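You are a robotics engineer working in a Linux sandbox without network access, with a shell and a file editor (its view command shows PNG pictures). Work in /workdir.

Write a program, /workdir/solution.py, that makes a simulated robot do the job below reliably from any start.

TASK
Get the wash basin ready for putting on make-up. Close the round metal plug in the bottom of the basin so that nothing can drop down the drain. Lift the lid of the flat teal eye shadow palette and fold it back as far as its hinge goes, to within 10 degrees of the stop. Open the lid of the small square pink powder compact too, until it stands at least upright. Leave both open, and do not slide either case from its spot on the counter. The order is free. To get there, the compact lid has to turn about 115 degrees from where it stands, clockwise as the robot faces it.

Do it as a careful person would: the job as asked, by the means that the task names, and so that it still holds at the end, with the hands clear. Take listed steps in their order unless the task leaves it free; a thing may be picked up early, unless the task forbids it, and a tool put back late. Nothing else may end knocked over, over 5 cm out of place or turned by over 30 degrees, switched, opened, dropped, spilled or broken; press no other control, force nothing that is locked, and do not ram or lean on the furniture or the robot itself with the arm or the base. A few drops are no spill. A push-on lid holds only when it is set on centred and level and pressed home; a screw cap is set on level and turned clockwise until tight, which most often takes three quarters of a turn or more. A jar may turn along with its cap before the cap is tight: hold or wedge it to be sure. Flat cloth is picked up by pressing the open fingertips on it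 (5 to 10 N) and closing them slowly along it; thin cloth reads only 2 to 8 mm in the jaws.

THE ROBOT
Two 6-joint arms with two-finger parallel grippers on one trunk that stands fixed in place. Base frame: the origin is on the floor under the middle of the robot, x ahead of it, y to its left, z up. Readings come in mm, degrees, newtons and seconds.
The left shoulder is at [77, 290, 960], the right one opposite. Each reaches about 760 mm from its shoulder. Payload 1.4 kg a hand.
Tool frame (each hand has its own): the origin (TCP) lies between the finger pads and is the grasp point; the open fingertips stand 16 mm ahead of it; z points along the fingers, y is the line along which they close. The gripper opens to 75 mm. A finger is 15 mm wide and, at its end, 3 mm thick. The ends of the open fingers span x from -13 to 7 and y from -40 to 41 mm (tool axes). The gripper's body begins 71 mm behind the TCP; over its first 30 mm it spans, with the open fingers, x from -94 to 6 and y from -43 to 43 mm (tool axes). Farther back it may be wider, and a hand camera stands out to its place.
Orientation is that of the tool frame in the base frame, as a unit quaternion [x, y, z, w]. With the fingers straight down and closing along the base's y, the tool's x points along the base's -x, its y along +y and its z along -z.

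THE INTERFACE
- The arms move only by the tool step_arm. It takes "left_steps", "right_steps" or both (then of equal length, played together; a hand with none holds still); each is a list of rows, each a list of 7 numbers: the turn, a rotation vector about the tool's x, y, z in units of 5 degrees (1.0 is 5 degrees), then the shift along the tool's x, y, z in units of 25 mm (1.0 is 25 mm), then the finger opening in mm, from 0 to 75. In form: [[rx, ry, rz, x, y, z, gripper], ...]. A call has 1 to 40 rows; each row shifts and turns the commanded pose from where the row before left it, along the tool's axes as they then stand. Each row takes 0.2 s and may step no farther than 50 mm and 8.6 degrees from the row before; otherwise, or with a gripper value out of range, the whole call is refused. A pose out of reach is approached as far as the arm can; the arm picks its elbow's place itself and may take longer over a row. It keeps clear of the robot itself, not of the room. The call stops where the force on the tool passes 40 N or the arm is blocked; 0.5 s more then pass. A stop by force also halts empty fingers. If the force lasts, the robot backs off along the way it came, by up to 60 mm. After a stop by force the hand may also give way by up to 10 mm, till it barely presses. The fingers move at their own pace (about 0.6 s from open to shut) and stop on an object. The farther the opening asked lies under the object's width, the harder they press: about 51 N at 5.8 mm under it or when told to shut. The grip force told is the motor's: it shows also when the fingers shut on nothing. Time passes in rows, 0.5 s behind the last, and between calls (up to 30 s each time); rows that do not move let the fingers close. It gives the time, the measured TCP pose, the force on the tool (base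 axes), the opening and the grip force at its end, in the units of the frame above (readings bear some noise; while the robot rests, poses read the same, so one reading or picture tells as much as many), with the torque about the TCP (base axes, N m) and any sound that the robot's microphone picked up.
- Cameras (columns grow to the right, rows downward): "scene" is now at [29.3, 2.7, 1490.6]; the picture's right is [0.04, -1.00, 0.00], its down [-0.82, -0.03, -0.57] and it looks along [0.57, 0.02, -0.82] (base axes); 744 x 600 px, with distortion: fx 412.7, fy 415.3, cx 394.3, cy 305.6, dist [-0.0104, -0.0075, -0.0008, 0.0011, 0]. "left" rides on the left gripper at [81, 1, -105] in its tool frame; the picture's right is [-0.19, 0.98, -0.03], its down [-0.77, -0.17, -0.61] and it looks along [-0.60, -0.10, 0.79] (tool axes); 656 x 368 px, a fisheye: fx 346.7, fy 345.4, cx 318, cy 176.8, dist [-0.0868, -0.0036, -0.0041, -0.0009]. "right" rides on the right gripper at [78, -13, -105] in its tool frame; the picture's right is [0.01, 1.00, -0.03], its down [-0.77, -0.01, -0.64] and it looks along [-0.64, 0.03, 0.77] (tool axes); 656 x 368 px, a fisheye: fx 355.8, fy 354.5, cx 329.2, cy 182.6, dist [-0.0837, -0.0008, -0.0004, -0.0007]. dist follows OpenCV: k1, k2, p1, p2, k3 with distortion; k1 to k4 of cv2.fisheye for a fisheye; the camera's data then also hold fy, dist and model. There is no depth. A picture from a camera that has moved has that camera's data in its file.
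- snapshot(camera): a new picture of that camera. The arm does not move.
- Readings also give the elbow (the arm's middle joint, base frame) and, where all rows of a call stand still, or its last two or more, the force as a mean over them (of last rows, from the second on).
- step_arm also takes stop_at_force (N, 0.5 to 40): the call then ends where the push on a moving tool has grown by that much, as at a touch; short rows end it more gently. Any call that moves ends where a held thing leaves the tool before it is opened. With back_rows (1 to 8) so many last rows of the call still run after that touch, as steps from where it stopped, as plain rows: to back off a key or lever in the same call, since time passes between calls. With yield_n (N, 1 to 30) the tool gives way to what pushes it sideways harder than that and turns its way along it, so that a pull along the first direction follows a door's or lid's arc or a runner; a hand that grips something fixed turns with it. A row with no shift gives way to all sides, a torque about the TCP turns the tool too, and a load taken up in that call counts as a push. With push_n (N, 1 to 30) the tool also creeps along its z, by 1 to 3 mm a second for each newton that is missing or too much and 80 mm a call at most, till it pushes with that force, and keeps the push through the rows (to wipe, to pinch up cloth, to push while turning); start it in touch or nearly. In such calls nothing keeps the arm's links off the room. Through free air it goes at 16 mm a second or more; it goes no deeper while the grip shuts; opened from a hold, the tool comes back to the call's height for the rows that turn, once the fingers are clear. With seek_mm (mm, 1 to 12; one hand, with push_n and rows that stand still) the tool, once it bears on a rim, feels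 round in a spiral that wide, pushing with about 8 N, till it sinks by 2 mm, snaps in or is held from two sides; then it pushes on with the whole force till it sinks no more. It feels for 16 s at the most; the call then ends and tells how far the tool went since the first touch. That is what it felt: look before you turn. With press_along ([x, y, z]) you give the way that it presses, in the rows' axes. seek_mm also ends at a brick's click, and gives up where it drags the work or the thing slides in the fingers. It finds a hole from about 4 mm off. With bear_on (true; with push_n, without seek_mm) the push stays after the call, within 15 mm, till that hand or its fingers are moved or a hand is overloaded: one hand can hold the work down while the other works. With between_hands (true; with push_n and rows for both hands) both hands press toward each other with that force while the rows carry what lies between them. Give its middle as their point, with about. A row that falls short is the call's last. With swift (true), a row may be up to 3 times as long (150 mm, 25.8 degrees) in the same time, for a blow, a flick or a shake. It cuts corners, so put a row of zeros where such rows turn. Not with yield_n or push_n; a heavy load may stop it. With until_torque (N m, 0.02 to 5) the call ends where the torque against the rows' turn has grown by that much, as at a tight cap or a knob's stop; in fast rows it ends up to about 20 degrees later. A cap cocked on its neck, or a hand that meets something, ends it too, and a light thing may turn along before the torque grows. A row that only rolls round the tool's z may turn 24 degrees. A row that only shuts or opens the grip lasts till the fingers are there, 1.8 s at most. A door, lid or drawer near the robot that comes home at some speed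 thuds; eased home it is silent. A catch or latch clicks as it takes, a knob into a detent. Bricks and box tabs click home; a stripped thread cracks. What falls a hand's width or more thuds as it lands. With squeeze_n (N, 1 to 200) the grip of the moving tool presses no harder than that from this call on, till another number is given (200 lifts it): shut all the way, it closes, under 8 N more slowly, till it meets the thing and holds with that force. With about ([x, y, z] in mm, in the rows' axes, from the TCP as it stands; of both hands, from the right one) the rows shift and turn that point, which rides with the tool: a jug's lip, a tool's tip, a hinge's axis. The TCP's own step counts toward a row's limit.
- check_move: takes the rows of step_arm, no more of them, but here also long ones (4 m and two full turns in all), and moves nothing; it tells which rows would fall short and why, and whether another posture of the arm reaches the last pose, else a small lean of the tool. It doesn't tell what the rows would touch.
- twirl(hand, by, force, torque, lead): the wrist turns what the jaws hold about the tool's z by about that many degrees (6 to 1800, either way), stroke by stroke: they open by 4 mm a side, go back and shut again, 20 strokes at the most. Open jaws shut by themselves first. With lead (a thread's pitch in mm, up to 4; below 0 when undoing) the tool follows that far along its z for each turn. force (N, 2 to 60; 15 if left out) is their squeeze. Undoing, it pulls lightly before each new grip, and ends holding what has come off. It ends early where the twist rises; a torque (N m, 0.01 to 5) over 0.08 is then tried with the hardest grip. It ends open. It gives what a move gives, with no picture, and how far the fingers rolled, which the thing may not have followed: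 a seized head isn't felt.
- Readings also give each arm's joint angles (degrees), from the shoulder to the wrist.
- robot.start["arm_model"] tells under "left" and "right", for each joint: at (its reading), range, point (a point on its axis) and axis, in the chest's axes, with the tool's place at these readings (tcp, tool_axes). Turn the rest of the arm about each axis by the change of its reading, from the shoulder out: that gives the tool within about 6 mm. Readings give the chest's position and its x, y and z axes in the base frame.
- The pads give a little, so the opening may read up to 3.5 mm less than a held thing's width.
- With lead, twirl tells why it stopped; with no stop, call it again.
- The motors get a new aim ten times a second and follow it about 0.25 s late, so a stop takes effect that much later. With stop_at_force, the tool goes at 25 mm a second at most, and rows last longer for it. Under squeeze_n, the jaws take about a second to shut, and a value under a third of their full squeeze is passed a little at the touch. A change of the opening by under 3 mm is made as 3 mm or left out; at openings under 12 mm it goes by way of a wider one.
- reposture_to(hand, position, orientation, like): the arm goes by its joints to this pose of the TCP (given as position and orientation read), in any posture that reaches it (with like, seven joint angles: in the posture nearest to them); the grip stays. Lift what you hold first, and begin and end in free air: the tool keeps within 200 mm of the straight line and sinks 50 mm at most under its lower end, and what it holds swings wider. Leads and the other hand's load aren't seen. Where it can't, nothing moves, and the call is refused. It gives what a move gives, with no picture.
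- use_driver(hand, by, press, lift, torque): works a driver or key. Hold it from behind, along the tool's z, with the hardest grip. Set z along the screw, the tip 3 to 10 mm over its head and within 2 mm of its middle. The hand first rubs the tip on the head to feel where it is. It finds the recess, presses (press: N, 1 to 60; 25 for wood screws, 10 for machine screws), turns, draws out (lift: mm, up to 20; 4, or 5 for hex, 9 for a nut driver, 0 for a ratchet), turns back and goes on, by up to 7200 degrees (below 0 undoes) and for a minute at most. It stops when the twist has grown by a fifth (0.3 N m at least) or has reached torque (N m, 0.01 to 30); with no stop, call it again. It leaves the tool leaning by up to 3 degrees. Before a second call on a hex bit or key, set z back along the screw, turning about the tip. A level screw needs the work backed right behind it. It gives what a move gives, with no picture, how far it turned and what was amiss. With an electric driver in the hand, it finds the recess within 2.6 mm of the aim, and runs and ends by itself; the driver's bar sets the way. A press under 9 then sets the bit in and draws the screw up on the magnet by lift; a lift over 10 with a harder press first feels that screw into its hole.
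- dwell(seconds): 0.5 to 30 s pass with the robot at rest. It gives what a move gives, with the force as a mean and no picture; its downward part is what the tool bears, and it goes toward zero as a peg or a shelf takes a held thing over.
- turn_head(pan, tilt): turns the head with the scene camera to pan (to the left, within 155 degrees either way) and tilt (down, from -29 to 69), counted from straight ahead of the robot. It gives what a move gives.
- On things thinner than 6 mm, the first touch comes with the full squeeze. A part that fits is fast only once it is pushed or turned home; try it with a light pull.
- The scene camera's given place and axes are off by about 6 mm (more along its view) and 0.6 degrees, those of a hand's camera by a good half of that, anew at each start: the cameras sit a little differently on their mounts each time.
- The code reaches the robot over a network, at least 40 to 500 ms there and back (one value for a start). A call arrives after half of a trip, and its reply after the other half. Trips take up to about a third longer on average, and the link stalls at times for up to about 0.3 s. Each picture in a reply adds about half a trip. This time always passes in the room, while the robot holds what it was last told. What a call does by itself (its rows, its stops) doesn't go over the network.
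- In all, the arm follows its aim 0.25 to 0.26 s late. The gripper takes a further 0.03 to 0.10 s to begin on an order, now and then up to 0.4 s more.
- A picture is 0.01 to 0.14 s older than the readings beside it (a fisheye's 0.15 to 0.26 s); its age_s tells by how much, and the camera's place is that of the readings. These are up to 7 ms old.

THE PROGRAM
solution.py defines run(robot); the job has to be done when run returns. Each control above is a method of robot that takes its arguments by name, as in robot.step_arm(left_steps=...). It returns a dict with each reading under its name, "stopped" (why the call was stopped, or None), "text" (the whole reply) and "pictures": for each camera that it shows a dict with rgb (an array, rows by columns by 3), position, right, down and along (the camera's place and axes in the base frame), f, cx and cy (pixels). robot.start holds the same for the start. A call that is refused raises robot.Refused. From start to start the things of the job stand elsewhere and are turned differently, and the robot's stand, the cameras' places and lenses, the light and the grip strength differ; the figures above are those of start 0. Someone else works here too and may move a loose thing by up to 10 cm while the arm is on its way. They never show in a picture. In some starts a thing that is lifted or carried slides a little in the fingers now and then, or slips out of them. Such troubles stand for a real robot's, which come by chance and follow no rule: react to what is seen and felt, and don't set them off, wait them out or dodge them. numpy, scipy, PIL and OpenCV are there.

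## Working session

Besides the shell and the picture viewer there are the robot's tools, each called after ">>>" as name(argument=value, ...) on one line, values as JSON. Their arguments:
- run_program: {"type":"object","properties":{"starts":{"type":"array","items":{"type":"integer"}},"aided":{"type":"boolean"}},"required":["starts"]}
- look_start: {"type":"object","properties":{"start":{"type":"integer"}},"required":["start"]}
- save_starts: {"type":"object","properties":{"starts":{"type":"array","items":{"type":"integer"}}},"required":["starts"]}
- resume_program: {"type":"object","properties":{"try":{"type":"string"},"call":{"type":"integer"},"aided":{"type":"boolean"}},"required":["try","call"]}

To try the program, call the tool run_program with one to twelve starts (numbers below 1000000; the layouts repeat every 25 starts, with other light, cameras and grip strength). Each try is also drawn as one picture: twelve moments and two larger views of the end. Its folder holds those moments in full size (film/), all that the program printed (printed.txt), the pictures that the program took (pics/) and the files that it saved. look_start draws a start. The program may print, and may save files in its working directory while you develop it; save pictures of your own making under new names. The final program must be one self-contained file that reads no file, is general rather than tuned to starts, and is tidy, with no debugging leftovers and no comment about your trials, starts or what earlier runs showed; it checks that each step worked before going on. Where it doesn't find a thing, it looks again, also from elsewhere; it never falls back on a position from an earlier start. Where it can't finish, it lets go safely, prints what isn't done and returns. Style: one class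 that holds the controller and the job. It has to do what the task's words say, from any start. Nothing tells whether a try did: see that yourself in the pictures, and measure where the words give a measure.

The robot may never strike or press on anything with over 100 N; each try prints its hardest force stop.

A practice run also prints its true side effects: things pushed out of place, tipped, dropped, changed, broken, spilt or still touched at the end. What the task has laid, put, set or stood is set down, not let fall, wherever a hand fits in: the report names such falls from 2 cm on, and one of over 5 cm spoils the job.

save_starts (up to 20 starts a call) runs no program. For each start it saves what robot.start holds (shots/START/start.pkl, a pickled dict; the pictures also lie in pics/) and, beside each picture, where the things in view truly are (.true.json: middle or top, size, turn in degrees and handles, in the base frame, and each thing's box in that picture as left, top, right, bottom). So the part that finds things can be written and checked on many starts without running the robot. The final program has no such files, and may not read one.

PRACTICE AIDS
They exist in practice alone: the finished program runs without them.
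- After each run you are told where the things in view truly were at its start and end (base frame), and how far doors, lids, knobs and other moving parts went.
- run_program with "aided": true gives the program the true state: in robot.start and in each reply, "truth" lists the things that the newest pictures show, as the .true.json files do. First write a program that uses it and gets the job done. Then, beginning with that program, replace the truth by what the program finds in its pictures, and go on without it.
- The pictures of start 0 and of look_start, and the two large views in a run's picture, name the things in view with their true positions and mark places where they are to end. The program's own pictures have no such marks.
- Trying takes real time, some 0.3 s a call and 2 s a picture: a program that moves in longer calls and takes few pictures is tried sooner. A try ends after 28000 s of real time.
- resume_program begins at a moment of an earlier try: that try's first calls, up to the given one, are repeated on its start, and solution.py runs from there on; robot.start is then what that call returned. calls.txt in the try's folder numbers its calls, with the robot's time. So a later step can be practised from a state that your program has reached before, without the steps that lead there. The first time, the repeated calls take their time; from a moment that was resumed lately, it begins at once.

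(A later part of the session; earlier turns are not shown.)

```bash
cd /workdir; cat src/e_case.py
```

```text
    # ---- gripping a case

    @staticmethod
    def lifting_grips(case):
        if case.kind == "compact":
            choices = [(0, 0, X), (0, 0, Y)]
        else:
            end = CASE_SIZE[case.kind][0] * case.scale / 2 - 10
            choices = product([side * x for x in (30, 42, end) for side in (-1, 1)], (-8, -4, 0, 4, 8), [Y])
        grips = []
        for (x, roll, across), lean, side, deepest in product(choices, range(-60, 61, 4), (1, -1), (12, 9)):
            depth = deepest + abs(lean) / 20 - 1.1 * abs(roll)
            if depth > 5:
                grip = edge_grip(case, x, lean, side, depth, roll=roll, across=across)
                grips.append(changed(grip, cost=grip.cost + 0.5 * abs(roll) + 14 - depth))
        return grips

    def corner_grips(self, case):
        """Pinches on a corner that hangs over the bowl. Their ways end where the lower finger is still sure of room."""
        corners, grips = np.array(list(product((-1, 1), (-1, 1), [0]))), []
        for choice in product(corners, (9, 13, 17, 21, 25), range(-60, 61, 10), (4, 8, 12, 16), (1, -1)):
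            grip = corner_grip(case, *choice)
            tip = apply(inverse(self.room) @ case.frame, grip.under)
            inside = 200 * (1 - np.linalg.norm((tip[:2] - BOWL_MIDDLE) / BOWL_RIM))
            if inside > 0:
                grip.way.append(pose(np.clip(16 - inside, 0, choice[1] - 6) * grip.normal) @ grip.frame)
                grips.append(changed(grip, cost=grip.cost + 2 * max(0, 15 - inside)))
        return grips

    @staticmethod
    def lid_places(case):
        end = CASE_SIZE[case.kind][0] * case.scale / 2 - 12
        places = (0,) if case.kind == "compact" else (0, -end / 2, end / 2, -end, end)
        return product(places, range(-70, 71, 5), (1, -1))

    def setting_grips(self, case):
        """Pinches on the lid's faces for setting the case down, each with the lid at some angle to the counter."""
        upright = 6 if case.kind == "compact" else 25
        stances = {130: 28, STOP + TIPPED: 0, 103: upright, 88: 30, 75: 32, 62: 35, 53: 38, 45: 45}  # angle: cost
        grips = [face_grip(case, *place, stance) for place in self.lid_places(case) for stance in stances]
        return [changed(grip, cost=grip.cost + stances[grip.lid],
                        later=[standing(changed(case, lid=grip.lid), grip.lid, max(0, STOP - grip.lid)) @ grip.frame])
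                for grip in grips]

    def folding_grips(self, case):
        places = [place for place in self.lid_places(case) if abs(place[0]) < 35]
        pushes = product(places, (6, 12, 18, 26, 34)) if case.kind == "palette" else ()
        spreads = product(places, (33, 38, 44, 50, 56, 63, 70))
        return [lid_spread(case, *way) for way in spreads] + [lid_push(case, *way) for way in pushes]

    @staticmethod
    def passing_grips(held, up):
        """Pinches on the lid (up = 1) or on the base of a held case that keep clear of the holder's fingers."""
        def pinch(x, lean, side):
            grip = edge_grip(held, x, lean, side, depth, up, roll)
            return changed(grip, cost=grip.cost + 3 * max(0, 9 - finger_gap(grip.frame, inverse(held.frame))))

        if up < 0:
            places, depth, roll = (-18, 18, -21, 21), 8 * held.scale, 0.7
        else:
            places, depth, roll = ((-22, 22, -34, 34), 6.5, 2) if held.kind == "palette" else ((0,), 7, -2)
        return [min((pinch(x, lean, side) for x in places), key=lambda grip: grip.cost)
                for lean, side in product((-34, -17, 17, 34), (1, -1))]

    def best_grip(self, frame, grips, hands=HANDS):
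        """The hand and the grip that suit a case in this pose best; without any, the score is minus infinity."""
        best = SimpleNamespace(score=-np.inf)
        for grip, hand in product(sorted(grips, key=lambda grip: grip.cost), hands):
            postures = [joints_for(hand, frame @ tool) for tool in (grip.frame, *grip.later[-1:])]
            slack = min(self.slack(q) for q in postures)
            score = min(slack, 25) - 2 * max(0, 14 - slack) - grip.cost
            if slack > 3 and score > best.score:
                gap = min(self.clearance(hand, q) for q in (*postures, joints_for(hand, frame @ grip.way[0])))
                score -= max(0, 35 - gap) + 5 * max(0, 19 - gap)
                in_reach = (self.slack(joints_for(hand, frame @ tool)) > 2 for tool in grip.way)
                if gap > 0 and score > best.score and all(in_reach):
                    best = changed(grip, hand=hand, score=score)
        return best

    def approach(self, case, grip, any_lid=False):
        """Follows a grip's way in, steering by the hand's camera. Returns the case as last seen."""
        def placed(tool):
            swing = case.lid * (case.lid > NEARLY_SHUT) - grip.lid if grip.part in ("lid", "faces") else 0
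            return case.frame @ lid_swing(case, swing) @ tool

        def missing(tool):
            return apply(inverse(placed(tool)) @ self.tool(hand), TIP) - TIP

        if grip.score == -np.inf:
            raise RuntimeError(f"the {case.kind} is out of the fingers' reach")
        hand, planned, tight = grip.hand, case, grip.span * case.scale > TIGHT
        self.opening[hand] = 75.0
        start = inverse(case.frame) @ self.aside(hand, case.frame @ stand_off(case, grip))
        self.travel(hand, self.posture(hand, case.frame @ start))
        case = self.track(hand, case, FAR, least=0.25 if case.lid else 0.4, any_lid=any_lid)
        self.held = {holder: with_lid(held, case.lid) for holder, held in self.held.items()}
        if self.held and abs(case.lid - grip.lid) > 20:
            raise RuntimeError("the lid doesn't stand as expected")
        self.homes.setdefault(case.kind, planned)
        if tight:
            self.open_wide(hand)
        self.opening[hand] = grip.opening
        outward = grip.normal @ grip.frame[:3, :3]
        self.exits[hand] = outward + unit(EYE - TIP)
        for share in (0.2, 0.65) if grip.rise > 10 else (0, 0.3, 0.65):
            self.settle(hand, placed((1 - share) * start + share * grip.way[0]), tries=2, within=4, mm=15)
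            case = self.track(hand, case, AT_REST)
        self.untouched = self.seen, case
        resting, way, index, again = case, [*grip.way, grip.way[-1]], 0, False
        for _ in range(len(way) + 13):
            target = placed(way[index])
            along = unit(np.cross(target[:3, 1], target[:3, :3] @ outward))
            target[:3, 3] += along * np.clip((apply(self.tool(hand), TIP) - apply(target, TIP)) @ along, -1, 1)
            self.settle(hand, target, tries=3, mm=4)
            case = self.track(hand, case, NEAR if tight and self.held else AT_REST, least=0 if index else 0.18)
            if tight and not self.held and np.hypot(*twist(inverse(resting.frame) @ case.frame)[:2]) > 8:
                raise RuntimeError(f"the {case.kind} tips under the fingers")
            if tight and index >= len(way) - 2 and missing(way[index]) @ outward > 2.5:
                self.press_on(hand, case.frame[:3, :3] @ grip.normal * (-6 if self.held else -8))
                case = self.track(hand, case, NEAR, least=0)
            miss = missing(way[index])
            caught = grip.span > 0 and miss @ outward > 5.5 and not (tight and 2 < index < len(way) - 2)
            if caught and again:
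                index, again = 0, False
            else:
                again = caught or (not again and index == 0 and np.linalg.norm(miss * [1, 2, 1]) > 6)
                index += not again
            if index >= len(way) - (np.linalg.norm(miss) < 3):
                return case
        if tight and self.by_corner():  # more pushing would work the case out of the holder's pinch
            self.give_up(f"the wide open jaws don't go over the {case.kind}")
        raise RuntimeError(f"the {hand} fingers don't get round the {case.kind}")

    def seize_corner(self, case, grip):
        """Slides on as far as the bowl lets, pinches, and rises until the case lies flat between the jaws."""
        self.settle(grip.hand, case.frame @ grip.frame, tries=1, mm=2, stop_at_force=18)
        self.at_corner = self.tool(grip.hand)
        self.grip(grip.hand, 0, squeeze_n=20)
        held, _ = clamped(changed(case, frame=inverse(self.tool(grip.hand)) @ case.frame, grip=grip), 0)
        self.move(grip.hand, pose(30 * Z) @ self.aim[grip.hand], mm=5)
        return changed(case, frame=self.tool(grip.hand) @ held.frame)

    def pinch(self, grip, width, out=0):
        """Shuts the jaws gently on about this width, after drawing them out by so much. Returns the width felt."""
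        if out:
            self.grip(grip.hand, grip.opening)
            self.settle(grip.hand, self.tool(grip.hand) @ pose(out * unit(self.exits[grip.hand])), tries=2, mm=4)
        return self.grip(grip.hand, max(0, width - 9), squeeze_n=20) + 0.4

    def gauge(self, case, grip):
        """Feels for the depth at which the jaws have the case's full width. Returns the case in its true size."""
        expected, measured = grip.span * case.scale, bool(self.held) and not self.by_corner()
        width, on_edges = self.pinch(grip, expected), grip.part in ("lid", "base")
        if grip.part == "faces" and 0 < width - expected < 10:  # a lid that is askew yields only to the full squeeze
            width = self.grip(grip.hand, 0, squeeze_n=200)
        if width < expected - 6 and grip.part != "corner":
            width = self.pinch(grip, expected, -6)
        elif measured and width > expected + 2.5:  # on the other hand's fingers
            width = self.pinch(grip, expected, 4)
        elif measured and on_edges and width < expected - 1.5:  # either on the rim, or the case is smaller and nearer
            out = np.linalg.norm(EYE - TIP) * (1 - width / expected)
            if abs(self.pinch(grip, expected, out) - width) < 1:
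                expected, measured = width, False
            else:
                width = self.pinch(grip, expected, -out - 3)
        if abs(width - expected) > 2.5 + 0.04 * expected * (not measured):
            raise RuntimeError(f"the {grip.hand} hand has missed the {case.kind}")
        return rescaled(self.seen, case, width / grip.span) if on_edges and not measured else case

    def seize(self, case, grip):
        case, hand = self.gauge(case, grip), grip.hand
        width = self.grip(hand, 0, squeeze_n=200)
        if width < grip.span * case.scale / 2:
            raise RuntimeError(f"the {hand} fingers have slipped off the {case.kind}")
        self.held[hand] = changed(case, frame=inverse(self.tool(hand)) @ case.frame, grip=grip, width=width)
        return self.review(hand)

    def take(self, case, grip, any_lid=False):
        """Pinches the case. Returns where it stood before it was touched, as this arm reads it."""
        case = self.approach(case, grip, any_lid)
        held = self.seize(self.seize_corner(case, grip) if grip.part == "corner" else case, grip)
        return rescaled(*self.untouched, held.scale).frame

    def review(self, hand, swing=3):
        """Looks how the case lies in the hand. Only a hand on the lid's faces sees how far it is open."""
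        held = self.held[hand]
        if held.grip.part == "corner":  # the camera sees only the case's edge
            return held
        if held.grip.part == "faces":
            self.held[hand], spread = clamped(held, swing)
            case = self.track(hand, self.carried(hand), spread, least=0)
        else:
            case = changed(self.track(hand, self.carried(hand), NEAR, least=0), lid=held.lid)
        if case.support > 0.3:
            self.held[hand] = changed(case, frame=inverse(self.tool(hand)) @ case.frame)
        return self.held[hand]

    def by_corner(self):
        return any(held.grip.part == "corner" for held in self.held.values())

    def carried(self, hand):
        return changed(self.held[hand], frame=self.tool(hand) @ self.held[hand].frame)

    def release(self, hand):
        """Lets go of what the hand holds, if anything, and draws the fingers away from the work."""
        self.grip(hand, self.held.pop(hand).grip.opening if hand in self.held else 75)
        self.withdraw(hand)

    def withdraw(self, hand):
        if hand in self.exits:
            away = self.aside(hand, self.aim[hand] @ pose(70 * unit(self.exits.pop(hand))))
            self.move(hand, *[chain(hand, self.posture(hand, tool))[0] for tool in self.line(hand, away, mm=10)])

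    def lift(self, hand, height=40):
        start, aim = self.tool(hand), self.aim[hand]
        self.move(hand, pose(50 * Z) @ aim, mm=5)
        if self.tool(hand)[2, 3] < start[2, 3] + 12:
            self.move(hand, aim)
            self.release(hand)
            raise RuntimeError("the case doesn't come off the counter")
        self.move(hand, self.aside(hand, pose((height - 30) * Z) @ self.aim[hand] @ pose(-20 * Z)), mm=10)

    def set_down(self, hand, spot, stance):
        """Stands the case on a spot, front edge first and its lid at this angle to the counter, and lets go."""
        def over(height, droop=0):
            return pose(height * Z) @ spot @ standing(held, stance, droop) @ inverse(held.frame)

        held = self.held[hand]
        above = over(42, max(0, held.lid - stance)) @ pose(30 * unit(EYE - TIP))
        self.travel(hand, self.posture(hand, self.aside(hand, above)))
        held = self.review(hand, swing=12 + (STOP - held.lid) / 3)
        pivot, droop = apply(held.frame, hinge(held)), max(0, held.lid - stance)
        self.settle(hand, over(14, droop), pivot)
        for angle in np.arange(droop, 10, -12):
            self.settle(hand, over(2, angle), pivot, tries=1, mm=3)
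        for check in (held.grip.part == "faces", False):
            for height in (-3, -9, -15):
                self.settle(hand, over(height), pivot, tries=1, mm=2)
                if apply(self.tool(hand), pivot)[2] > apply(over(height), pivot)[2] + 3.5:
                    break
            error = self.misplacement(held, stance) if check else np.zeros(6)
            if np.linalg.norm(error) < 8:
                break
            spot = spot @ nudge(0.9 * error)
            self.settle(hand, over(8), pivot, tries=2, mm=3)
        self.lids[held.kind] = min(stance, held.lid, STOP)
        self.release(hand)

    def put_back(self, hand):
        """Undoes a lift by the corner: the far end comes down first, then the corner sinks in the slack jaws."""
        self.travel(hand, self.posture(hand, self.aside(hand, pose(90 * Z) @ self.at_corner)))
        self.settle(hand, pose(50 * Z) @ self.at_corner)
        self.settle(hand, pose(15 * Z) @ self.at_corner, tries=1, mm=3)
        self.grip(hand, self.held[hand].width + 6)
        self.settle(hand, self.at_corner, tries=1, mm=2, stop_at_force=18)
        self.grip(hand, self.held.pop(hand).grip.opening)
        inward = unit(self.at_corner[:3, 2] * [1, 1, 0])
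        for back, down in ((4, 6), (35, 8)):  # keeps the lower finger from dragging the case along
            self.settle(hand, pose(-back * inward - down * Z) @ self.at_corner, tries=1, mm=3)
        self.withdraw(hand)

    def misplacement(self, held, stance):
        """The shift and turn that would bring a case, still held but down, to its spot, if the head can see it."""
        home = self.off_wall(self.homes[held.kind])
        frame = home.frame @ lid_swing(home, max(0, stance - held.lid))
        case = self.track("scene", changed(home, frame=frame, lid=min(stance, held.lid)), ON_COUNTER, least=0)
        error = inverse(case.frame) @ frame
        return np.r_[error[:3, 3], twist(error)] * [1, 1, 0, 0, 0, 1] * (case.support > 0.4)

    # ---- working with both hands

    def meeting(self, holder, held, grips, swing):
        """The other hand's best grip on a held case, with the posture in which the holder offers it."""
        hand = OTHER[holder]
        now = np.r_[self.joints(holder), self.joints(hand)]

        def stations(grip):
            hold, half = inverse(held.frame), lid_swing(held, swing / 2)
            away = pose(35 * grip.normal) @ grip.frame @ pose(35 * unit(EYE - TIP))
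            return [(hold, grip.frame), (inverse(half) @ hold, half @ grip.frame),
                    (hold, stand_off(held, grip)), (inverse(half) @ hold, half @ away)]

        def merit(frame, index, floor):
            score = -grips[index].cost - from_box(frame[:3, 3], [320, -150, 980], [450, 150, 1200])
            score -= 60 * (held.lid > 30) * max(0, -0.1 - (frame @ turn(X, -swing / 2))[2, 2])
            postures, ease = [], 30
            for side, tool in zip((holder, hand) * 4, np.concatenate(tools[index])):
                q = joints_for(side, frame @ tool)
                ease = min(ease, self.slack(q), 82 - abs(q[4] - 90), 165 - q[2])
                postures.append((side, q))
                if score + 1.5 * ease < floor:
                    return -np.inf
            score += 1.5 * ease - 0.02 * np.abs(np.r_[postures[0][1], postures[1][1]] - now).sum()
            if score > floor:
                gap = min(sphere_gap(self.spheres(*a), self.spheres(*b)) for a, b in zip(postures[::2], postures[1::2]))
                score += min(0, gap - 25) + min(0, *(self.clearance(*item) - 50 for item in postures))
            return score

        tools, found = [stations(grip) for grip in grips], [(-100, pose(), 0)] * 4
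        for rotation in Rotation.random(2500, self.chance).as_matrix():
            frame = pose(self.chance.uniform([330, -120, 990], [440, 120, 1180]), rotation)
            found += [(merit(frame, index, found[3][0]), frame, index) for index in range(len(grips))]
            found = sorted(found, key=lambda item: -item[0])[:4]
        for size, rank in product(np.linspace(1, 0.2, 150), range(4)):
            score, frame, index = found[rank]
            frame = nudge(size * self.chance.normal(size=6) * np.repeat([20, 10], 3), frame[:3, 3]) @ frame
            found[rank] = max(found[rank], (merit(frame, index, score), frame, index), key=lambda item: item[0])
        score, frame, index = max(found, key=lambda item: item[0])
        return changed(grips[index], hand=hand, score=score, offer=joints_for(holder, frame @ inverse(held.frame)))

    def base_grips(self, held, setting):
        """Pinches on the base, the dearer the worse the other hand can reach the lid's faces later on."""
        grips, faces = self.passing_grips(held, -1), [face_grip(held, *setting.place, AJAR)]
        for grip in grips:
            ajar = changed(held, frame=inverse(grip.frame), lid=AJAR)
            grip.cost += max(0, 20 - self.meeting(OTHER[setting.hand], ajar, faces, STOP - AJAR).score)
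        return grips

    def join(self, holder, grips, swing=0, any_lid=False):
        """The free hand takes one of these grips on the case that the holder has."""
        grip = self.meeting(holder, self.held[holder], grips, swing)
        if grip.score + grip.cost < -15:
            raise RuntimeError("the hands find no place to meet")
        self.travel(grip.hand, PARKED)
        self.travel(holder, grip.offer)
        self.review(holder)
        self.take(self.carried(holder), grip, any_lid)

    def unfold(self, upper, angle):
        """Turns the lid, which the upper hand holds, and the base apart until they stand at this angle."""
        paths, half = {}, (angle - self.held[upper].lid) / 2
        for hand, held in self.held.items():
            swings = np.linspace(0, half if hand == upper else -half, 20)
            paths[hand] = [self.aim[hand] @ held.frame @ lid_swing(held, swing) @ inverse(held.frame)
                           for swing in swings]
        if self.follow(paths):
            raise RuntimeError("the hands were stopped while turning the lid")
        self.held = {hand: with_lid(held, angle) for hand, held in self.held.items()}

    def free_lid(self, lower, out):
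        """Takes the base anew, square and so much less deep, since fingers that reach up to the lid keep it shut."""
        case, grip = self.carried(lower), self.held.pop(lower).grip
        self.grip(lower, grip.opening)
        case = self.track(lower, case, AT_REST, least=0)
        self.settle(lower, case.frame @ pose(out * grip.normal) @ grip.frame, tries=3, mm=4)
        self.seize(self.track(lower, case, AT_REST, least=0), grip)

    def next_hold(self, setting, troubles):
        """Gives the base to the lower hand, and turns the lid farther with a new grip of the upper one."""
        upper, lower, unsure = setting.hand, OTHER[setting.hand], troubles > 0
        if lower not in self.held:
            self.release(lower)
            held = self.review(upper)
            self.join(upper, self.base_grips(held, setting), any_lid=unsure and held.grip.part != "corner")
            if deepest_finger(self.held[lower]) > BASE_TOP + 2:
                self.free_lid(lower, 0)
        self.release(upper)
        held = self.review(lower)
        if held.lid < 35:
            self.join(lower, self.passing_grips(held, 1), AJAR - held.lid, unsure)
            if troubles > 1 and not self.held[upper].lid:
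                self.free_lid(lower, 1.5)
            self.unfold(upper, AJAR)
            for squeeze in (6, 200):  # seats the base anew, so that no strain is left to shut the lid
                self.grip(lower, 0, squeeze_n=squeeze)
        else:
            self.join(lower, [face_grip(held, *setting.place, held.lid)], STOP - held.lid, unsure)
            self.unfold(upper, STOP - 2)

    def open_in_hands(self, setting):
        """Opens the lifted case between the hands, until the one that is to set it down carries it by the lid."""
        upper, troubles = setting.hand, 0
        for _ in range(18):
            try:
                self.next_hold(setting, troubles)
                troubles = 0
            except RuntimeError as trouble:
                troubles += 1
                if troubles > 7 or not self.held:
                    raise
                print(f"Trying again, as {trouble}.")
            if upper in self.held and self.held[upper].grip.part == "faces":
                self.release(OTHER[upper])
                return self.travel(OTHER[upper], PARKED)
        raise RuntimeError("the hands don't get the lid open")
```

```bash
cd /workdir; cat src/g_run.py src/d_job.py
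```

```text
    # ---- turning the palette

    def pushing_rotations(self, case, step):
        """Turns of the tool, in the base frame, with the fingers slanting down toward a case."""
        angles = list(product(range(-30, 31, step), range(120, 161, 4), range(-90, 91, 15)))
        toward = axes(Z, case.frame[:3, 3] - shoulder(self.nearer_hand(case)))
        return toward @ Rotation.from_euler("ZYZ", angles, degrees=True).as_matrix()

    def turning_plan(self, case, spot, degrees, ease):
        """The cost and the first of up to three pushes that turn the palette by an angle and keep it on its spot."""
        def stray(before, frame):
            left = apply(inverse(self.room) @ frame, corners)[:, 1]
            out, way = np.linalg.norm(frame[:2, 3] - [spot[:2], before[:2, 3]], axis=1)
            crowding = max(0, left.max() - SIDE_WALL) + 2 * max(0, BOWL_SIDE + 30 - left.mean())
            return 0.2 * way + max(0, out - 18) ** 2 / 8 + crowding

        def risk(push):  # instead of turning, the palette may slide along with the fingers and into the bowl
            slid = apply(inverse(self.room) @ case.frame, apply(push.motion, push.point) - push.point)
            return 4 * max(0, BOWL_SIDE + 22 - slid[1])

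        corners = np.r_[CASE_SIZE[case.kind], 0] * case.scale / 2 * list(product((-1, 1), (-1, 1), [0]))
        away = unit((spot - shoulder(self.nearer_hand(case)))[:2])
        angles = [angle for angle in np.linspace(0, degrees, 7) if abs(angle) >= 10]
        pushes, plans = [push for angle in angles for push in rim_pushes(case, angle)], []
        for push, point in product(pushes, self.slipped):
            push.cost += 30 * (np.linalg.norm(push.point - point) < 8)
        for plan in (plan for count in (1, 2, 3) for plan in product(pushes, repeat=count)):
            if abs(sum(push.degrees for push in plan) - degrees) < 0.1:
                frames = list(accumulate([case.frame] + [push.motion for push in plan], np.matmul))
                offset = frames[-1][:2, 3] - spot[:2]
                cost = risk(plan[0]) + sum(map(stray, frames, frames[1:])) + sum(push.cost for push in plan)
                plans.append((cost + 0.4 * np.linalg.norm(offset) + max(0, offset @ away), plan, frames))
        best = (np.inf, None)
        for cost, plan, frames in sorted(plans, key=lambda item: item[0]):
            for push, *ends in zip(plan, frames, frames[1:]):
                for frame in ends:
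                    if cost < min(best[0], 120):
                        place, side = apply(frame, push.point)[:2], frame[:2, :3] @ push.outward
                        cost += 0.4 * max(0, 15 - ease(*(place / 8).round() * 8, *(side * 2.5).round()))
            if cost < min(best[0], 120):
                best = cost, plan[0]
        return best

    def shove(self, case, angles):
        """Makes the first push toward the easiest of these turns. Returns the palette and the turn's sense."""
        @cache
        def ease(x, y, *side):
            poke = SimpleNamespace(point=LID_TOP * Z, outward=unit([*side, 0]), pivot=ORIGIN, degrees=0)
            grips = side_pushes(poke, self.pushing_rotations(case, 30))
            return self.best_grip(pose([x, y, spot[2]]), grips, [hand]).score

        hand, spot = self.nearer_hand(case), self.homes.get(case.kind, case).frame[:3, 3]
        plans = [self.turning_plan(case, spot, angle, ease) for angle in angles]
        _, push = min(plans, key=lambda plan: plan[0], default=(0, None))
        if push is None:
            return case, 0
        grips = side_pushes(push, case.frame[:3, :3].T @ self.pushing_rotations(case, 15))
        grip = self.best_grip(case.frame, grips, [hand])
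        frame = self.approach(case, grip).frame
        for tool in (grip.frame, *grip.later):
            self.settle(hand, frame @ tool, tries=2, within=3, mm=4)
        self.move(hand, *[pose(height * Z) @ self.tool(hand) for height in (0, 45)], mm=8)
        self.withdraw(hand)
        self.travel(hand, PARKED)
        turned = self.spot_again(case)
        if twist(inverse(case.frame) @ turned.frame)[2] / push.degrees < 0.3:
            self.slipped.append(push.point)
        return turned, np.sign(push.degrees)

    def swivel(self, case):
        """Turns the palette on its spot until the jaws can get across it. Returns it as it then lies."""
        def score(frame):
            return self.best_grip(frame, grips, [self.nearer_hand(case)]).score

        grips, spot, senses = self.lifting_grips(case), self.homes.get(case.kind, case).frame[:3, 3], (1, -1)
        for count in range(11):
            if not any(senses) or score(case.frame) > -8 - 1.5 * count:
                break
            home = pose(spot, case.frame[:3, :3])
            goals = [max((score(home @ turn(Z, sense * angle)) - angle, sense * (angle + 4))
                         for angle in range(10, 91, 5)) for sense in senses]
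            case, *senses = self.shove(case, [angle for worth, angle in goals if worth > -100])
        return case

    def swivel_back(self, kind):
        """Turns a palette that has stayed shut back to the way it lay."""
        case = self.inspect(kind)
        for _ in range(10):
            angle = twist(inverse(case.frame) @ self.homes[kind].frame)[2]
            if abs(angle) < 10:
                return
            case, sense = self.shove(case, [angle])
            if not sense:
                break
        raise RuntimeError("the fingers don't get it round")

    # ---- the job

    def pick_up(self, kind):
        """Lifts a shut case. Returns the grip for setting it down again and its spot as that arm reads it."""
        case = self.inspect(kind)
        grips = self.lifting_grips(case)
        if kind == "palette" and self.best_grip(case.frame, grips, [self.nearer_hand(case)]).score < -22:
            corners = self.corner_grips(case)
            if self.tries_left and self.best_grip(case.frame, corners, [self.nearer_hand(case)]).score > -40:
                grips = corners
            else:
                case = self.swivel(case)
        home = self.off_wall(self.homes.get(kind, case)).frame
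        lifting, setting = max(([self.best_grip(case.frame, grips, [hand]),
                                 self.best_grip(home, self.setting_grips(case), [hand])] for hand in HANDS),
                               key=lambda pair: pair[0].score + pair[1].score)
        if setting.score == -np.inf:
            raise RuntimeError("no hand could set it down open")
        spot = self.take(case, lifting)
        self.lift(lifting.hand)
        return setting, spot @ inverse(case.frame) @ home

    def straighten(self, case, grip, error):
        """Lifts the open case by its lid and sets it on its spot anew."""
        self.take(case, grip)
        spot = self.carried(grip.hand).frame @ nudge(0.8 * np.r_[error[:3, 3], twist(error)])
        self.lift(grip.hand, 20 + STOP - case.lid)
        self.review(grip.hand, swing=30)
        self.set_down(grip.hand, spot, case.lid + TIPPED / 2)

    def spread(self, hand, stroke):
        """Parts and shuts the fingers; the lower tip presses down in place while the upper one makes the stroke."""
        start = self.aim[hand]
        for share in np.linspace(0, 1, 7):
            self.opening[hand] = share * np.linalg.norm(stroke)
            self.move(hand, self.loaded(hand, pose(share / 2 * stroke) @ start, -2 * Z), mm=5)
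        self.opening[hand] = 0.0
        self.move(hand, *[pose(stroke / 2) @ start] * 3, mm=8)

    def fold_back(self, case):
        """Turns the half-open lid farther back, with the fingers between it and the base."""
        grip = self.best_grip(case.frame, self.folding_grips(case))
        case, hand = self.approach(case, grip), grip.hand
        if grip.stroke is None:
            for tool in grip.later:
                self.settle(hand, case.frame @ tool, tries=2, within=2, mm=4)
        else:
            self.spread(hand, case.frame[:3, :3] @ grip.stroke)
        self.exits[hand] = unit(EYE - TIP) + 0.7 * lid_swing(case, STOP / 2)[:3, 1] @ grip.frame[:3, :3]
        self.withdraw(hand)
        self.grip(hand, 50)
        self.lids[case.kind] = self.track(hand, with_lid(case, STOP - 2), 1.5 * NEAR, least=0, any_lid=True).lid

    def open_case(self, kind):
        for attempt in range(6):
            if self.lids.get(kind, 0) < NEARLY_SHUT:
                setting, spot = self.pick_up(kind)
                self.open_in_hands(setting)
                self.set_down(setting.hand, spot, setting.lid)
            home = self.off_wall(self.homes[kind])
            case = self.from_above(changed(home, lid=self.lids[kind]))
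            error, self.lids[kind] = inverse(case.frame) @ home.frame, case.lid
            astray = max(np.linalg.norm(error[:2, 3]), abs(twist(error)[2]))
            if case.lid < NEARLY_SHUT:
                continue
            grip = self.best_grip(case.frame, [face_grip(case, *place, case.lid) for place in self.lid_places(case)])
            if astray > 14 + attempt and grip.score > -60:
                self.straighten(case, grip, error)
            elif astray > 22:
                raise RuntimeError("it stands off its spot")
            elif case.lid < OPEN_ENOUGH[kind]:
                self.fold_back(case)
            else:
                return
        raise RuntimeError("it doesn't stay wide open on its spot")

    def lay_down(self, hand):
        """Lays a case that can't be opened on its spot, else in the bowl, in whatever way the hand can."""
        held = self.held[hand]
        if held.grip.part == "corner":
            return self.put_back(hand)
        home = self.homes[held.kind].frame
        bowl = [apply(self.room, [-22, y, 15 - bowl_depth([-22, y])]) for y in (0, -70, -110, -140)]
        places = [home] + [pose(point, home[:3, :3]) for point in bowl]
        tilts, yaws = (0, 180, 60, -60, 120, -120), sorted(range(-180, 180, 15), key=abs)
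        for dip, place, tilt, yaw, lean in product((0, 45, -45), places, tilts, yaws, (0, 15, -15)):
            frame = place @ turn(Z, yaw) @ turn(Y, dip) @ turn(X, tilt + lean)
            frame[2, 3] += place[2, 3] + 10 - case_spheres(changed(held, frame=frame))[:, 2].min()
            postures = [joints_for(hand, pose(height * Z) @ frame @ inverse(held.frame)) for height in (0, 50)]
            if all(self.slack(q) > 6 and self.clearance(hand, q) > 15 for q in postures):
                if place is not home:
                    print(f"Not done: putting the {held.kind} back; its spot is out of reach, so it goes in the bowl.")
                return self.set_down(hand, frame, held.lid)
        raise RuntimeError(f"there is no place to lay the {held.kind} down")

    def clear_hands(self):
        """Lets go and parks the arms. Of two hands that hold a case, the one on the lid lays it down."""
        order = {hand: 1 + (held.grip.part != "base") for hand, held in self.held.items()}
        for hand in sorted(HANDS, key=lambda side: order.get(side, 0)):
            if list(self.held) == [hand]:
                self.lay_down(hand)
            self.release(hand)
            self.travel(hand, PARKED)

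    def give_up(self, reason):
        """Ends the present step without further tries."""
        self.tries_left = 0
        raise ValueError(reason)

    def attempt(self, name, step, *arguments):
        """Tries a step up to three times and leaves the hands clear. Tells whether it is done."""
        self.tries_left = 3
        while self.tries_left:
            self.tries_left -= 1
            try:
                try:
                    step(*arguments)
                finally:
                    self.clear_hands()
                return True
            except Exception as trouble:
                print(f"{'Trying again' if self.tries_left else 'Not done'}: {name}, as {trouble}.")
        return False

    def work(self):
        if self.attempt("finding the plug and the cases, and so the whole job", self.survey):
            self.attempt("closing the plug", self.close_plug)
            for kind in ("compact", "palette"):
                self.attempt(f"opening the {kind}", self.open_case, kind)
            if "palette" in self.homes and self.lids.get("palette", 0) < NEARLY_SHUT:
                self.attempt("putting the shut palette straight", self.swivel_back, "palette")


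def run(robot):
    Basin(robot).work()

    # ---- finding things

    def spot(self, kind):
        """Finds a shut case with the head's camera, turning the head and the arms aside if need be."""
        for attempt, pan in enumerate((None, 15, 45, -15)):
            if pan is not None:
                self.state.update(self.robot.turn_head(pan=pan, tilt=52))
            if attempt > 1:
                self.follow({hand: self.sweep(hand, PARKED - [0, 0, 8 * attempt, 0, 0, 0]) for hand in HANDS})
            view = self.look("scene")
            case = spot_case(view, kind, USUAL_COUNTER_HEIGHT)
            if case is not None:
                return changed(case, tab=tab_evidence(view, case))
        raise RuntimeError(f"the {kind} is nowhere to be seen")

    def spot_again(self, case):
        """Finds the shut palette after it has turned by less than a right angle."""
        found = self.spot(case.kind)
        return changed(found, frame=found.frame @ turn(Z, 180 * (found.frame[:3, 1] @ case.frame[:3, 1] < 0)))

    def survey(self):
        """Sets the room's frame: over the plug on the counter's level, x toward the taps."""
        self.calibrate()
        palette, compact = (self.spot(kind).frame[:3, 3] for kind in CASE_SIZE)
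        view = self.first_view = self.seen
        plug, clearness = spot_plug(view, (palette + compact) / 2 - PLUG_DEPTH * Z, 230)
        if clearness < 0.025:
            raise RuntimeError("the plug is nowhere to be seen")
        heading = edge_heading(view, plug + PLUG_DEPTH * Z)
        turns = [spin(2, heading + quarter * np.pi / 2) for quarter in range(4)]
        self.room = pose(plug + PLUG_DEPTH * Z, max(turns, key=lambda r: r[:, 1] @ (palette - compact)))
        self.bottle_front = max(20, apply(inverse(self.room), compact)[0] + 55)

    def calibrate(self):
        """Raises the hands and finds how their cameras sit, from the fingertips against changing backgrounds."""
        views = {hand: [] for hand in HANDS}
        for swing in (60, 45, 30, 15, 0):
            roll = (0.5, -0.5, 0)[self.tries_left] * swing
            self.follow({hand: self.sweep(hand, PARKED + [0, 0, 0, swing, 0, roll]) for hand in HANDS})
            for hand in HANDS:
                views[hand].append(self.look(hand))
        for hand, (*others, view) in views.items():
            light = np.percentile([each.rgb.max(-1) for each in (*others, view)], 75, axis=0)
            given = inverse(self.tool(hand)) @ view.camera
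            found = fit_mount(view, light, given)
            if np.linalg.norm(twist(inverse(given) @ found)) > 0.7:
                raise RuntimeError(f"the {hand} camera doesn't make out its fingertips")
            self.mount[hand] = found

    def track(self, name, case, spread, least=0.18, any_lid=False):
        """The case as a new picture shows it; the columns of spread are the changes that are to be expected."""
        view = self.look(name)
        rough = match_case(view, case, spread, any_lid) if case.lid or any_lid or spread.max() > 5 else case
        fit = fit_case(view, rough, np.clip(spread, -5, 5), (5, 3, 3) if rough.lid else (12, 6, 4, 3))
        if fit.support < 0.7 and rough is case:
            other = fit_case(view, match_case(view, case, 2 * spread), spread, (8, 4, 3))
            fit = other if other.miss < fit.miss - 0.15 else fit
        if fit.support < least:
            raise RuntimeError(f"the {name} camera has lost the {case.kind}")
        return fit

    @staticmethod
    def nearer_hand(case):
        return min(HANDS, key=lambda hand: np.linalg.norm(case.frame[:3, 3] - shoulder(hand)))

    def inspect(self, kind):
        """Finds a case and, from close by, the side that bears its tab."""
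        case = self.spot(kind)
        centre = apply(case.frame, LID_TOP * Z)
        hand = self.nearer_hand(case)
        postures, tab = self.viewpoints(hand, centre), case.tab
        for _ in range(4):
            if not postures:
                break
            self.travel(hand, postures[0])
            close = self.track(hand, case, FAR, least=0.5)
            tab = tab + tab_evidence(self.seen, close)
            if np.diff(np.sort(tab))[-1] > 0.12:
                break
            eyes = [apply(chain(hand, q)[0], EYE) for q in postures]
            postures = [q for q, eye in zip(postures, eyes) if np.linalg.norm(eye - eyes[0]) > 50]
        self.travel(hand, PARKED)
        if np.linalg.norm(self.spot(kind).frame[:3, 3] - case.frame[:3, 3]) > 5:
            raise RuntimeError(f"the {kind} has been moved")
        return changed(case, frame=case.frame @ turn(Z, 90 * np.argmax(tab)))

    def off_wall(self, case):
        """The case shifted by as little as its lid needs to fold back beside the wall."""
        lid = apply(lid_swing(case, STOP), rounded_box(*CASE_SIZE[case.kind], HINGE_HEIGHT, LID_TOP) * case.scale)
        excess = max(0, apply(inverse(self.room) @ case.frame, lid)[:, 1].max() - SIDE_WALL)
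        return changed(case, frame=pose(-excess * self.room[:3, 1]) @ case.frame)

    def from_above(self, case):
        """The case where the head's camera sees it on the counter, with the arms out of the way."""
        for hand in HANDS:
            self.travel(hand, PARKED)
        return self.track("scene", case, ON_COUNTER, least=0.15, any_lid=True)
```

```bash
cd /workdir; cat src/dbg.py; cat dev/j11.py; cat dev/j8.py; grep -n "" runs/119_start336/track.txt | sed -n '1,400p' | grep -n -i -E "lift|reach|joint|FAIL|retry" | head -40
```

```text
import pickle,time,traceback
np.set_printoptions(precision=1,suppress=True,linewidth=200)
_print=print
def print(*a,file=None):
    _print(*a,file=Dev.F) if not Dev.F.closed else _print(*a)
class Spy:
    def __init__(s,r): s.r=r;s.start=r.start;s.Refused=r.Refused;s.n=0;s.truth={};s.first={};s.note(r.start)
    def note(s,res):
        for t in res.get('truth',[]) or []:
            n=t['name']
            if n=='compact lid': n='plid' if np.linalg.norm(np.subtract(t['handles'][0],t['pivot']))>65 else 'clid'
            s.truth[n]=dict(t,n=s.n);s.first.setdefault(n,t)
    def __getattr__(s,k):
        def f(**a):
            res=getattr(s.r,k)(**a);s.n+=1;s.note(res)
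            for l in res['text'].split('\n'):
                if k!='snapshot' and l.strip() and not l.startswith(('left_','right_','time_s','chest','head','stops so')) and 'allow a turn' not in l: print(s.n,'TEXT',l[:150])
            return res
        return f
class Dev(Basin):
    F=open('track.txt','w');LOG=[];VIEWS=[];MARKS={}
    def follow(s,paths,**k):
        r=Basin.follow(s,paths,**k)
        for h in paths: s.LOG.append(dict(n=s.robot.n,t=s.state['time_s'],h=h,aim=s.aim[h],tool=s.tool(h),q=s.joints(h),lag=s.lag(h),g=s.width(h),stop=r))
        return r
    def look(s,name):
        v=Basin.look(s,name)
        s.VIEWS.append(dict(v.__dict__,name=name,rgb=v.rgb.astype(np.uint8),n=s.robot.n,truth=dict(s.robot.truth),tools={h:s.tool(h) for h in HANDS},widths={h:s.width(h) for h in HANDS}))
        return v
    def track(s,h,case,*a,**k):
        try: f=Basin.track(s,h,case,*a,**k)
        finally: s.VIEWS[-1]['guess']=vars(case)
        s.VIEWS[-1]['fit']=vars(f);T=inverse(f.frame)@(s.tool(h) if h in HANDS else case.frame@pose(-TIP));y=T[:3,1]*np.sign(T[np.argmax(np.abs(T[:3,1])),1]);t=s.robot.truth.get(f.kind[0]+'lid',{})
        print(s.robot.n,h[0],f'sup {f.support:.2f} k{f.scale:.3f} L{f.lid:.0f}',apply(T,TIP),'y',np.degrees(y).round().astype(int),h in HANDS and s.width(h),t.get('now'),file=s.F)
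        return f
    def take(s,case,grip,*a,**k):
        T=getattr(grip,'frame',np.eye(4));print('TAKE',case.kind,getattr(grip,'hand',0),apply(T,TIP),T[:3,2]*100,'score',np.round(grip.score))
        return Basin.take(s,case,grip,*a,**k)
    def set_down(s,h,home,stance):
        s.mark('down%d'%s.robot.n,args=(h,home,stance));k=s.held[h].kind
        Basin.set_down(s,h,home,stance);print('DOWN',k,round(stance))
    def where(s,k):
        t=s.robot.truth.get(k[0]+'lid');t0=s.robot.first.get(k[0]+'lid')
        if not t: return ''
        c=[np.add(x['pivot'],np.cross(Z,x['axis'])*CASE_SIZE[k][1]/2) for x in (t0,t)]
        return 'true %.0f off %s yaw %.0f'%(t['now'],(c[1]-c[0]).round(),np.degrees(np.arctan2(np.cross(t0['axis'],t['axis'])[2],np.dot(t0['axis'],t['axis']))))
    def from_above(s,case):
        f=Basin.from_above(s,case);e=inverse(case.frame)@f.frame
        print('SEEN',f.kind,'lid %.0f'%f.lid,(f.frame-case.frame)[:2,3].round(),twist(e)[2].round(),s.where(f.kind));return f
    def misplacement(s,held,stance):
        r=Basin.misplacement(s,held,stance);h=s.homes[held.kind];o=s.off_wall(h);v=s.VIEWS[-1];e=inverse(v['guess']['frame'])@v['fit']['frame']
        print('CHECK',held.kind,'sup %.2f'%v['fit']['support'],(v['fit']['frame']-v['guess']['frame']+o.frame-h.frame)[:2,3].round(),twist(e)[2].round(),'fix' if np.linalg.norm(r)>=8 else '',s.where(held.kind),s.robot.n-s.robot.truth[held.kind[0]+'lid']['n']);return r
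    def turning_plan(s,case,spot,deg,ease):
        h=s.homes.get(case.kind,case).frame;r=Basin.turning_plan(s,case,spot,deg,ease)
        print('AT',(case.frame-h)[:2,3].round(),twist(inverse(h)@case.frame)[2].round(),s.where(case.kind))
        if r[1]: f=case.frame@r[1].motion;print('  PLAN',deg,'cost %.0f'%r[0],r[1].point[:2].round(),'to',(f-h)[:2,3].round(),twist(inverse(h)@f)[2].round())
        return r
    def approach(s,case,grip,*a):
        if hasattr(grip,'stroke'): print('  WAY',apply(grip.frame,TIP),grip.frame[:3,2]*100,grip.stroke,'score %.0f'%grip.score)
        return Basin.approach(s,case,grip,*a)
    def fold_back(s,case):
        s.mark('spread%d'%s.robot.n,args=(case,));print('SPREAD');Basin.fold_back(s,case)
    def open_in_hands(s,setting):
        s.mark('up%d'%s.robot.n,args=(setting,));print('SETTING',setting.place,setting.lid,round(setting.score));return Basin.open_in_hands(s,setting)
    def survey(s):
        Basin.survey(s)
        if 'tip-out tray' in s.robot.truth: e=inverse(s.true_room())@s.room;print('ROOM',e[:3,3],twist(e)[2].round(1))
        s.mark('plug')
    def press_down(s,h,target,force):
        r=Basin.press_down(s,h,target,force);print('PRESS',h,force,'aim',apply(target,TIP),'level %.0f'%r);return r
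    def open_case(s,kind):
        s.mark(kind);return Basin.open_case(s,kind)
    def mark(s,tag,**extra):
        print('MARK',tag,s.robot.n,s.state['time_s'])
        s.MARKS[tag]=(s.state['time_s'],pickle.dumps(dict({k:v for k,v in s.__dict__.items() if k not in('robot','state','seen')},**extra)))
    def true_room(s):
        T=s.robot.truth;o=np.array(T['basin stopper']['centre'],float);v=np.array(T['tip-out tray']['axis'],float);v=unit(v*np.sign(v[1]))
        return pose(o+97*Z,np.column_stack([np.cross(v,Z),v,Z]))
    def tell(s,*names):
        print('     true',*[' '.join(f'{k} {t[k]}' for k in('centre','now','yaw','tilt') if k in t)+' |' for t in(s.robot.truth.get(n,{}) for n in names)])
def run(robot):
    b=Dev(Spy(robot))
    if 'RESUME' in globals(): b.__dict__.update(pickle.loads(RESUME))
    try: job(b)
    except Exception: print(''.join(l for l in traceback.format_exc().splitlines(True)[-9:] if '^^' not in l))
    pickle.dump(dict(log=b.LOG,marks=b.MARKS),open('log.pkl','wb'));pickle.dump(b.VIEWS,open('views.pkl','wb'));b.F.close();print(' '*3000)
_drop=cap_drop
def cap_drop(*a):
    r=_drop(*a);print('DROP',r);return r
def _pinch(s,grip,width,out=0):
    r=Basin.pinch(s,grip,width,out)
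    if out or abs(r-width)>1.2: print('PINCH',grip.hand[0],grip.part,'exp %.1f got %.1f out %.1f'%(width,r,out))
    return r
def _free(s,h,out):
    print('FREE',h,out,'%.1f'%deepest_finger(s.held[h]));Basin.free_lid(s,h,out);print(' now %.1f'%deepest_finger(s.held[h]))
def _sight(s,h,r,c,doubt):
    o=Basin.sight_plug(s,h,r,c,doubt);print('SIGHT',h,o,o-c,'slack %.0f'%s.slack(joints_for(h,pose(o,r)@pose(-TIP))));return o
Dev.pinch=_pinch;Dev.free_lid=_free;Dev.sight_plug=_sight
class Enough(BaseException): pass
_follow=Dev.follow
def follow(s,*a,**k):
    if s.robot.n>750: raise Enough()
    return _follow(s,*a,**k)
Dev.follow=follow
_posture=Dev.posture
def posture(s,h,target,*a):
    try: return _posture(s,h,target,*a)
    except RuntimeError:
        print('NOREACH',h,apply(target,TIP),target[:3,2]*100,joints_for(h,target),[f.name for f in traceback.extract_stack()[-4:-1]]);raise
Dev.posture=posture
def job(b):
    try: b.work()
    except Enough: pass
def job(b):
    b.survey()
    b.attempt("palette", b.open_case, "palette")
73:73:189 TEXT left hand out of reach, approached as far as the arm can: row 6 (row 6: joint 4 at its end (1 is at the shoulder); short by 5.0 mm and 0.0 degrees)
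74:74:190 TEXT left hand out of reach, approached as far as the arm can: row 2 (row 2: joint 4 at its end (1 is at the shoulder); short by 10.0 mm and 0.0 degrees)
92:92:226 TEXT left hand out of reach, approached as far as the arm can: row 2 (row 2: joint 3, 4 at its end (1 is at the shoulder); short by 6.0 mm and 6.0 degrees)
93:93:227 TEXT left hand out of reach, approached as far as the arm can: row 5 (row 5: joint 3 at its end (1 is at the shoulder); short by 4.0 mm and 3.0 degrees)
94:94:228 TEXT left hand out of reach, approached as far as the arm can: row 3 (row 3: joint 3 at its end (1 is at the shoulder); short by 5.0 mm and 4.0 degrees)
97:97:231 TEXT left hand out of reach, approached as far as the arm can: row 3 (row 3: joint 3 at its end (1 is at the shoulder); short by 6.0 mm and 4.0 degrees)
98:98:232 TEXT left hand out of reach, approached as far as the arm can: row 3 (row 3: joint 3 at its end (1 is at the shoulder); short by 10.0 mm and 6.0 degrees)
99:99:233 TEXT left hand out of reach, approached as far as the arm can: row 2 (row 2: joint 3 at its end (1 is at the shoulder); short by 6.0 mm and 3.0 degrees)
102:102:236 TEXT left hand out of reach, approached as far as the arm can: row 3 (row 3: joint 3 at its end (1 is at the shoulder); short by 6.0 mm and 3.0 degrees)
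103:103:237 TEXT left hand out of reach, approached as far as the arm can: row 2 (row 2: joint 3 at its end (1 is at the shoulder); short by 7.0 mm and 3.0 degrees)
104:104:238 TEXT left hand out of reach, approached as far as the arm can: row 2 (row 2: joint 3 at its end (1 is at the shoulder); short by 6.0 mm and 3.0 degrees)
107:107:241 TEXT left hand out of reach, approached as far as the arm can: row 2 (row 2: joint 3 at its end (1 is at the shoulder); short by 5.0 mm and 3.0 degrees)
108:108:242 TEXT left hand out of reach, approached as far as the arm can: row 2 (row 2: joint 3 at its end (1 is at the shoulder); short by 4.0 mm and 2.0 degrees)
109:109:243 TEXT left hand out of reach, approached as far as the arm can: row 2 (row 2: joint 3 at its end (1 is at the shoulder); short by 4.0 mm and 2.0 degrees)
112:112:246 TEXT left hand out of reach, approached as far as the arm can: row 2 (row 2: joint 3 at its end (1 is at the shoulder); short by 4.0 mm and 2.0 degrees)
113:113:247 TEXT left hand out of reach, approached as far as the arm can: row 3 (row 3: joint 3 at its end (1 is at the shoulder); short by 4.0 mm and 1.0 degrees)
114:114:248 TEXT left hand out of reach, approached as far as the arm can: row 4 (row 4: joint 3 at its end (1 is at the shoulder); short by 6.0 mm and 1.0 degrees)
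117:117:251 TEXT left hand out of reach, approached as far as the arm can: row 4 (row 4: joint 3 at its end (1 is at the shoulder); short by 6.0 mm and 1.0 degrees)
118:118:252 TEXT left hand out of reach, approached as far as the arm can: row 4 (row 4: joint 3 at its end (1 is at the shoulder); short by 5.0 mm and 0.0 degrees)
119:119:253 TEXT left hand out of reach, approached as far as the arm can: row 4 (row 4: joint 3 at its end (1 is at the shoulder); short by 7.0 mm and 1.0 degrees)
122:122:256 TEXT left hand out of reach, approached as far as the arm can: row 4 (row 4: joint 3 at its end (1 is at the shoulder); short by 6.0 mm and 0.0 degrees)
123:123:257 TEXT left hand out of reach, approached as far as the arm can: row 4 (row 4: joint 3 at its end (1 is at the shoulder); short by 7.0 mm and 0.0 degrees)
124:124:258 TEXT left hand out of reach, approached as far as the arm can: row 4 (row 4: joint 3 at its end (1 is at the shoulder); short by 7.0 mm and 0.0 degrees)
127:127:261 TEXT left hand out of reach, approached as far as the arm can: row 4 (row 4: joint 3 at its end (1 is at the shoulder); short by 7.0 mm and 0.0 degrees)
128:128:262 TEXT left hand out of reach, approached as far as the arm can: row 4 (row 4: joint 3 at its end (1 is at the shoulder); short by 7.0 mm and 1.0 degrees)
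129:129:263 TEXT left hand out of reach, approached as far as the arm can: row 4 (row 4: joint 3 at its end (1 is at the shoulder); short by 7.0 mm and 0.0 degrees)
130:130:265 TEXT left hand out of reach, approached as far as the arm can: row 4 (row 4: joint 3 at its end (1 is at the shoulder); short by 7.0 mm and 0.0 degrees)
131:131:266 TEXT left hand out of reach, approached as far as the arm can: row 3 (row 3: joint 3 at its end (1 is at the shoulder); short by 3.0 mm and 1.0 degrees)
132:132:267 TEXT left hand out of reach, approached as far as the arm can: row 4 (row 4: joint 3 at its end (1 is at the shoulder); short by 6.0 mm and 0.0 degrees)
135:135:272 TEXT left hand out of reach, approached as far as the arm can: row 2 (row 2: joint 3 at its end (1 is at the shoulder); short by 7.0 mm and 2.0 degrees)
136:136:275 TEXT left hand out of reach, approached as far as the arm can: row 2 (row 2: joint 3 at its end (1 is at the shoulder); short by 13.0 mm and 3.0 degrees)
137:137:278 TEXT left hand out of reach, approached as far as the arm can: row 2 (row 2: joint 3 at its end (1 is at the shoulder); short by 5.0 mm and 0.0 degrees)
138:138:279 TEXT left hand out of reach, approached as far as the arm can: row 2 (row 2: joint 3 at its end (1 is at the shoulder); short by 6.0 mm and 0.0 degrees)
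139:139:280 TEXT left hand out of reach, approached as far as the arm can: row 2 (row 2: joint 3 at its end (1 is at the shoulder); short by 5.0 mm and 0.0 degrees)
142:142:285 TEXT left hand out of reach, approached as far as the arm can: row 2 (row 2: joint 3 at its end (1 is at the shoulder); short by 6.0 mm and 2.0 degrees)
143:143:288 TEXT left hand out of reach, approached as far as the arm can: row 2 (row 2: joint 3 at its end (1 is at the shoulder); short by 11.0 mm and 2.0 degrees)
144:144:291 TEXT left hand out of reach, approached as far as the arm can: row 3 (row 3: joint 3 at its end (1 is at the shoulder); short by 6.0 mm and 0.0 degrees)
145:145:292 TEXT left hand out of reach, approached as far as the arm can: row 2 (row 2: joint 3 at its end (1 is at the shoulder); short by 8.0 mm and 0.0 degrees)
146:146:293 TEXT left hand out of reach, approached as far as the arm can: row 2 (row 2: joint 3 at its end (1 is at the shoulder); short by 7.0 mm and 0.0 degrees)
148:148:298 TEXT left hand out of reach, approached as far as the arm can: row 2 (row 2: joint 3 at its end (1 is at the shoulder); short by 6.0 mm and 1.0 degrees)
```

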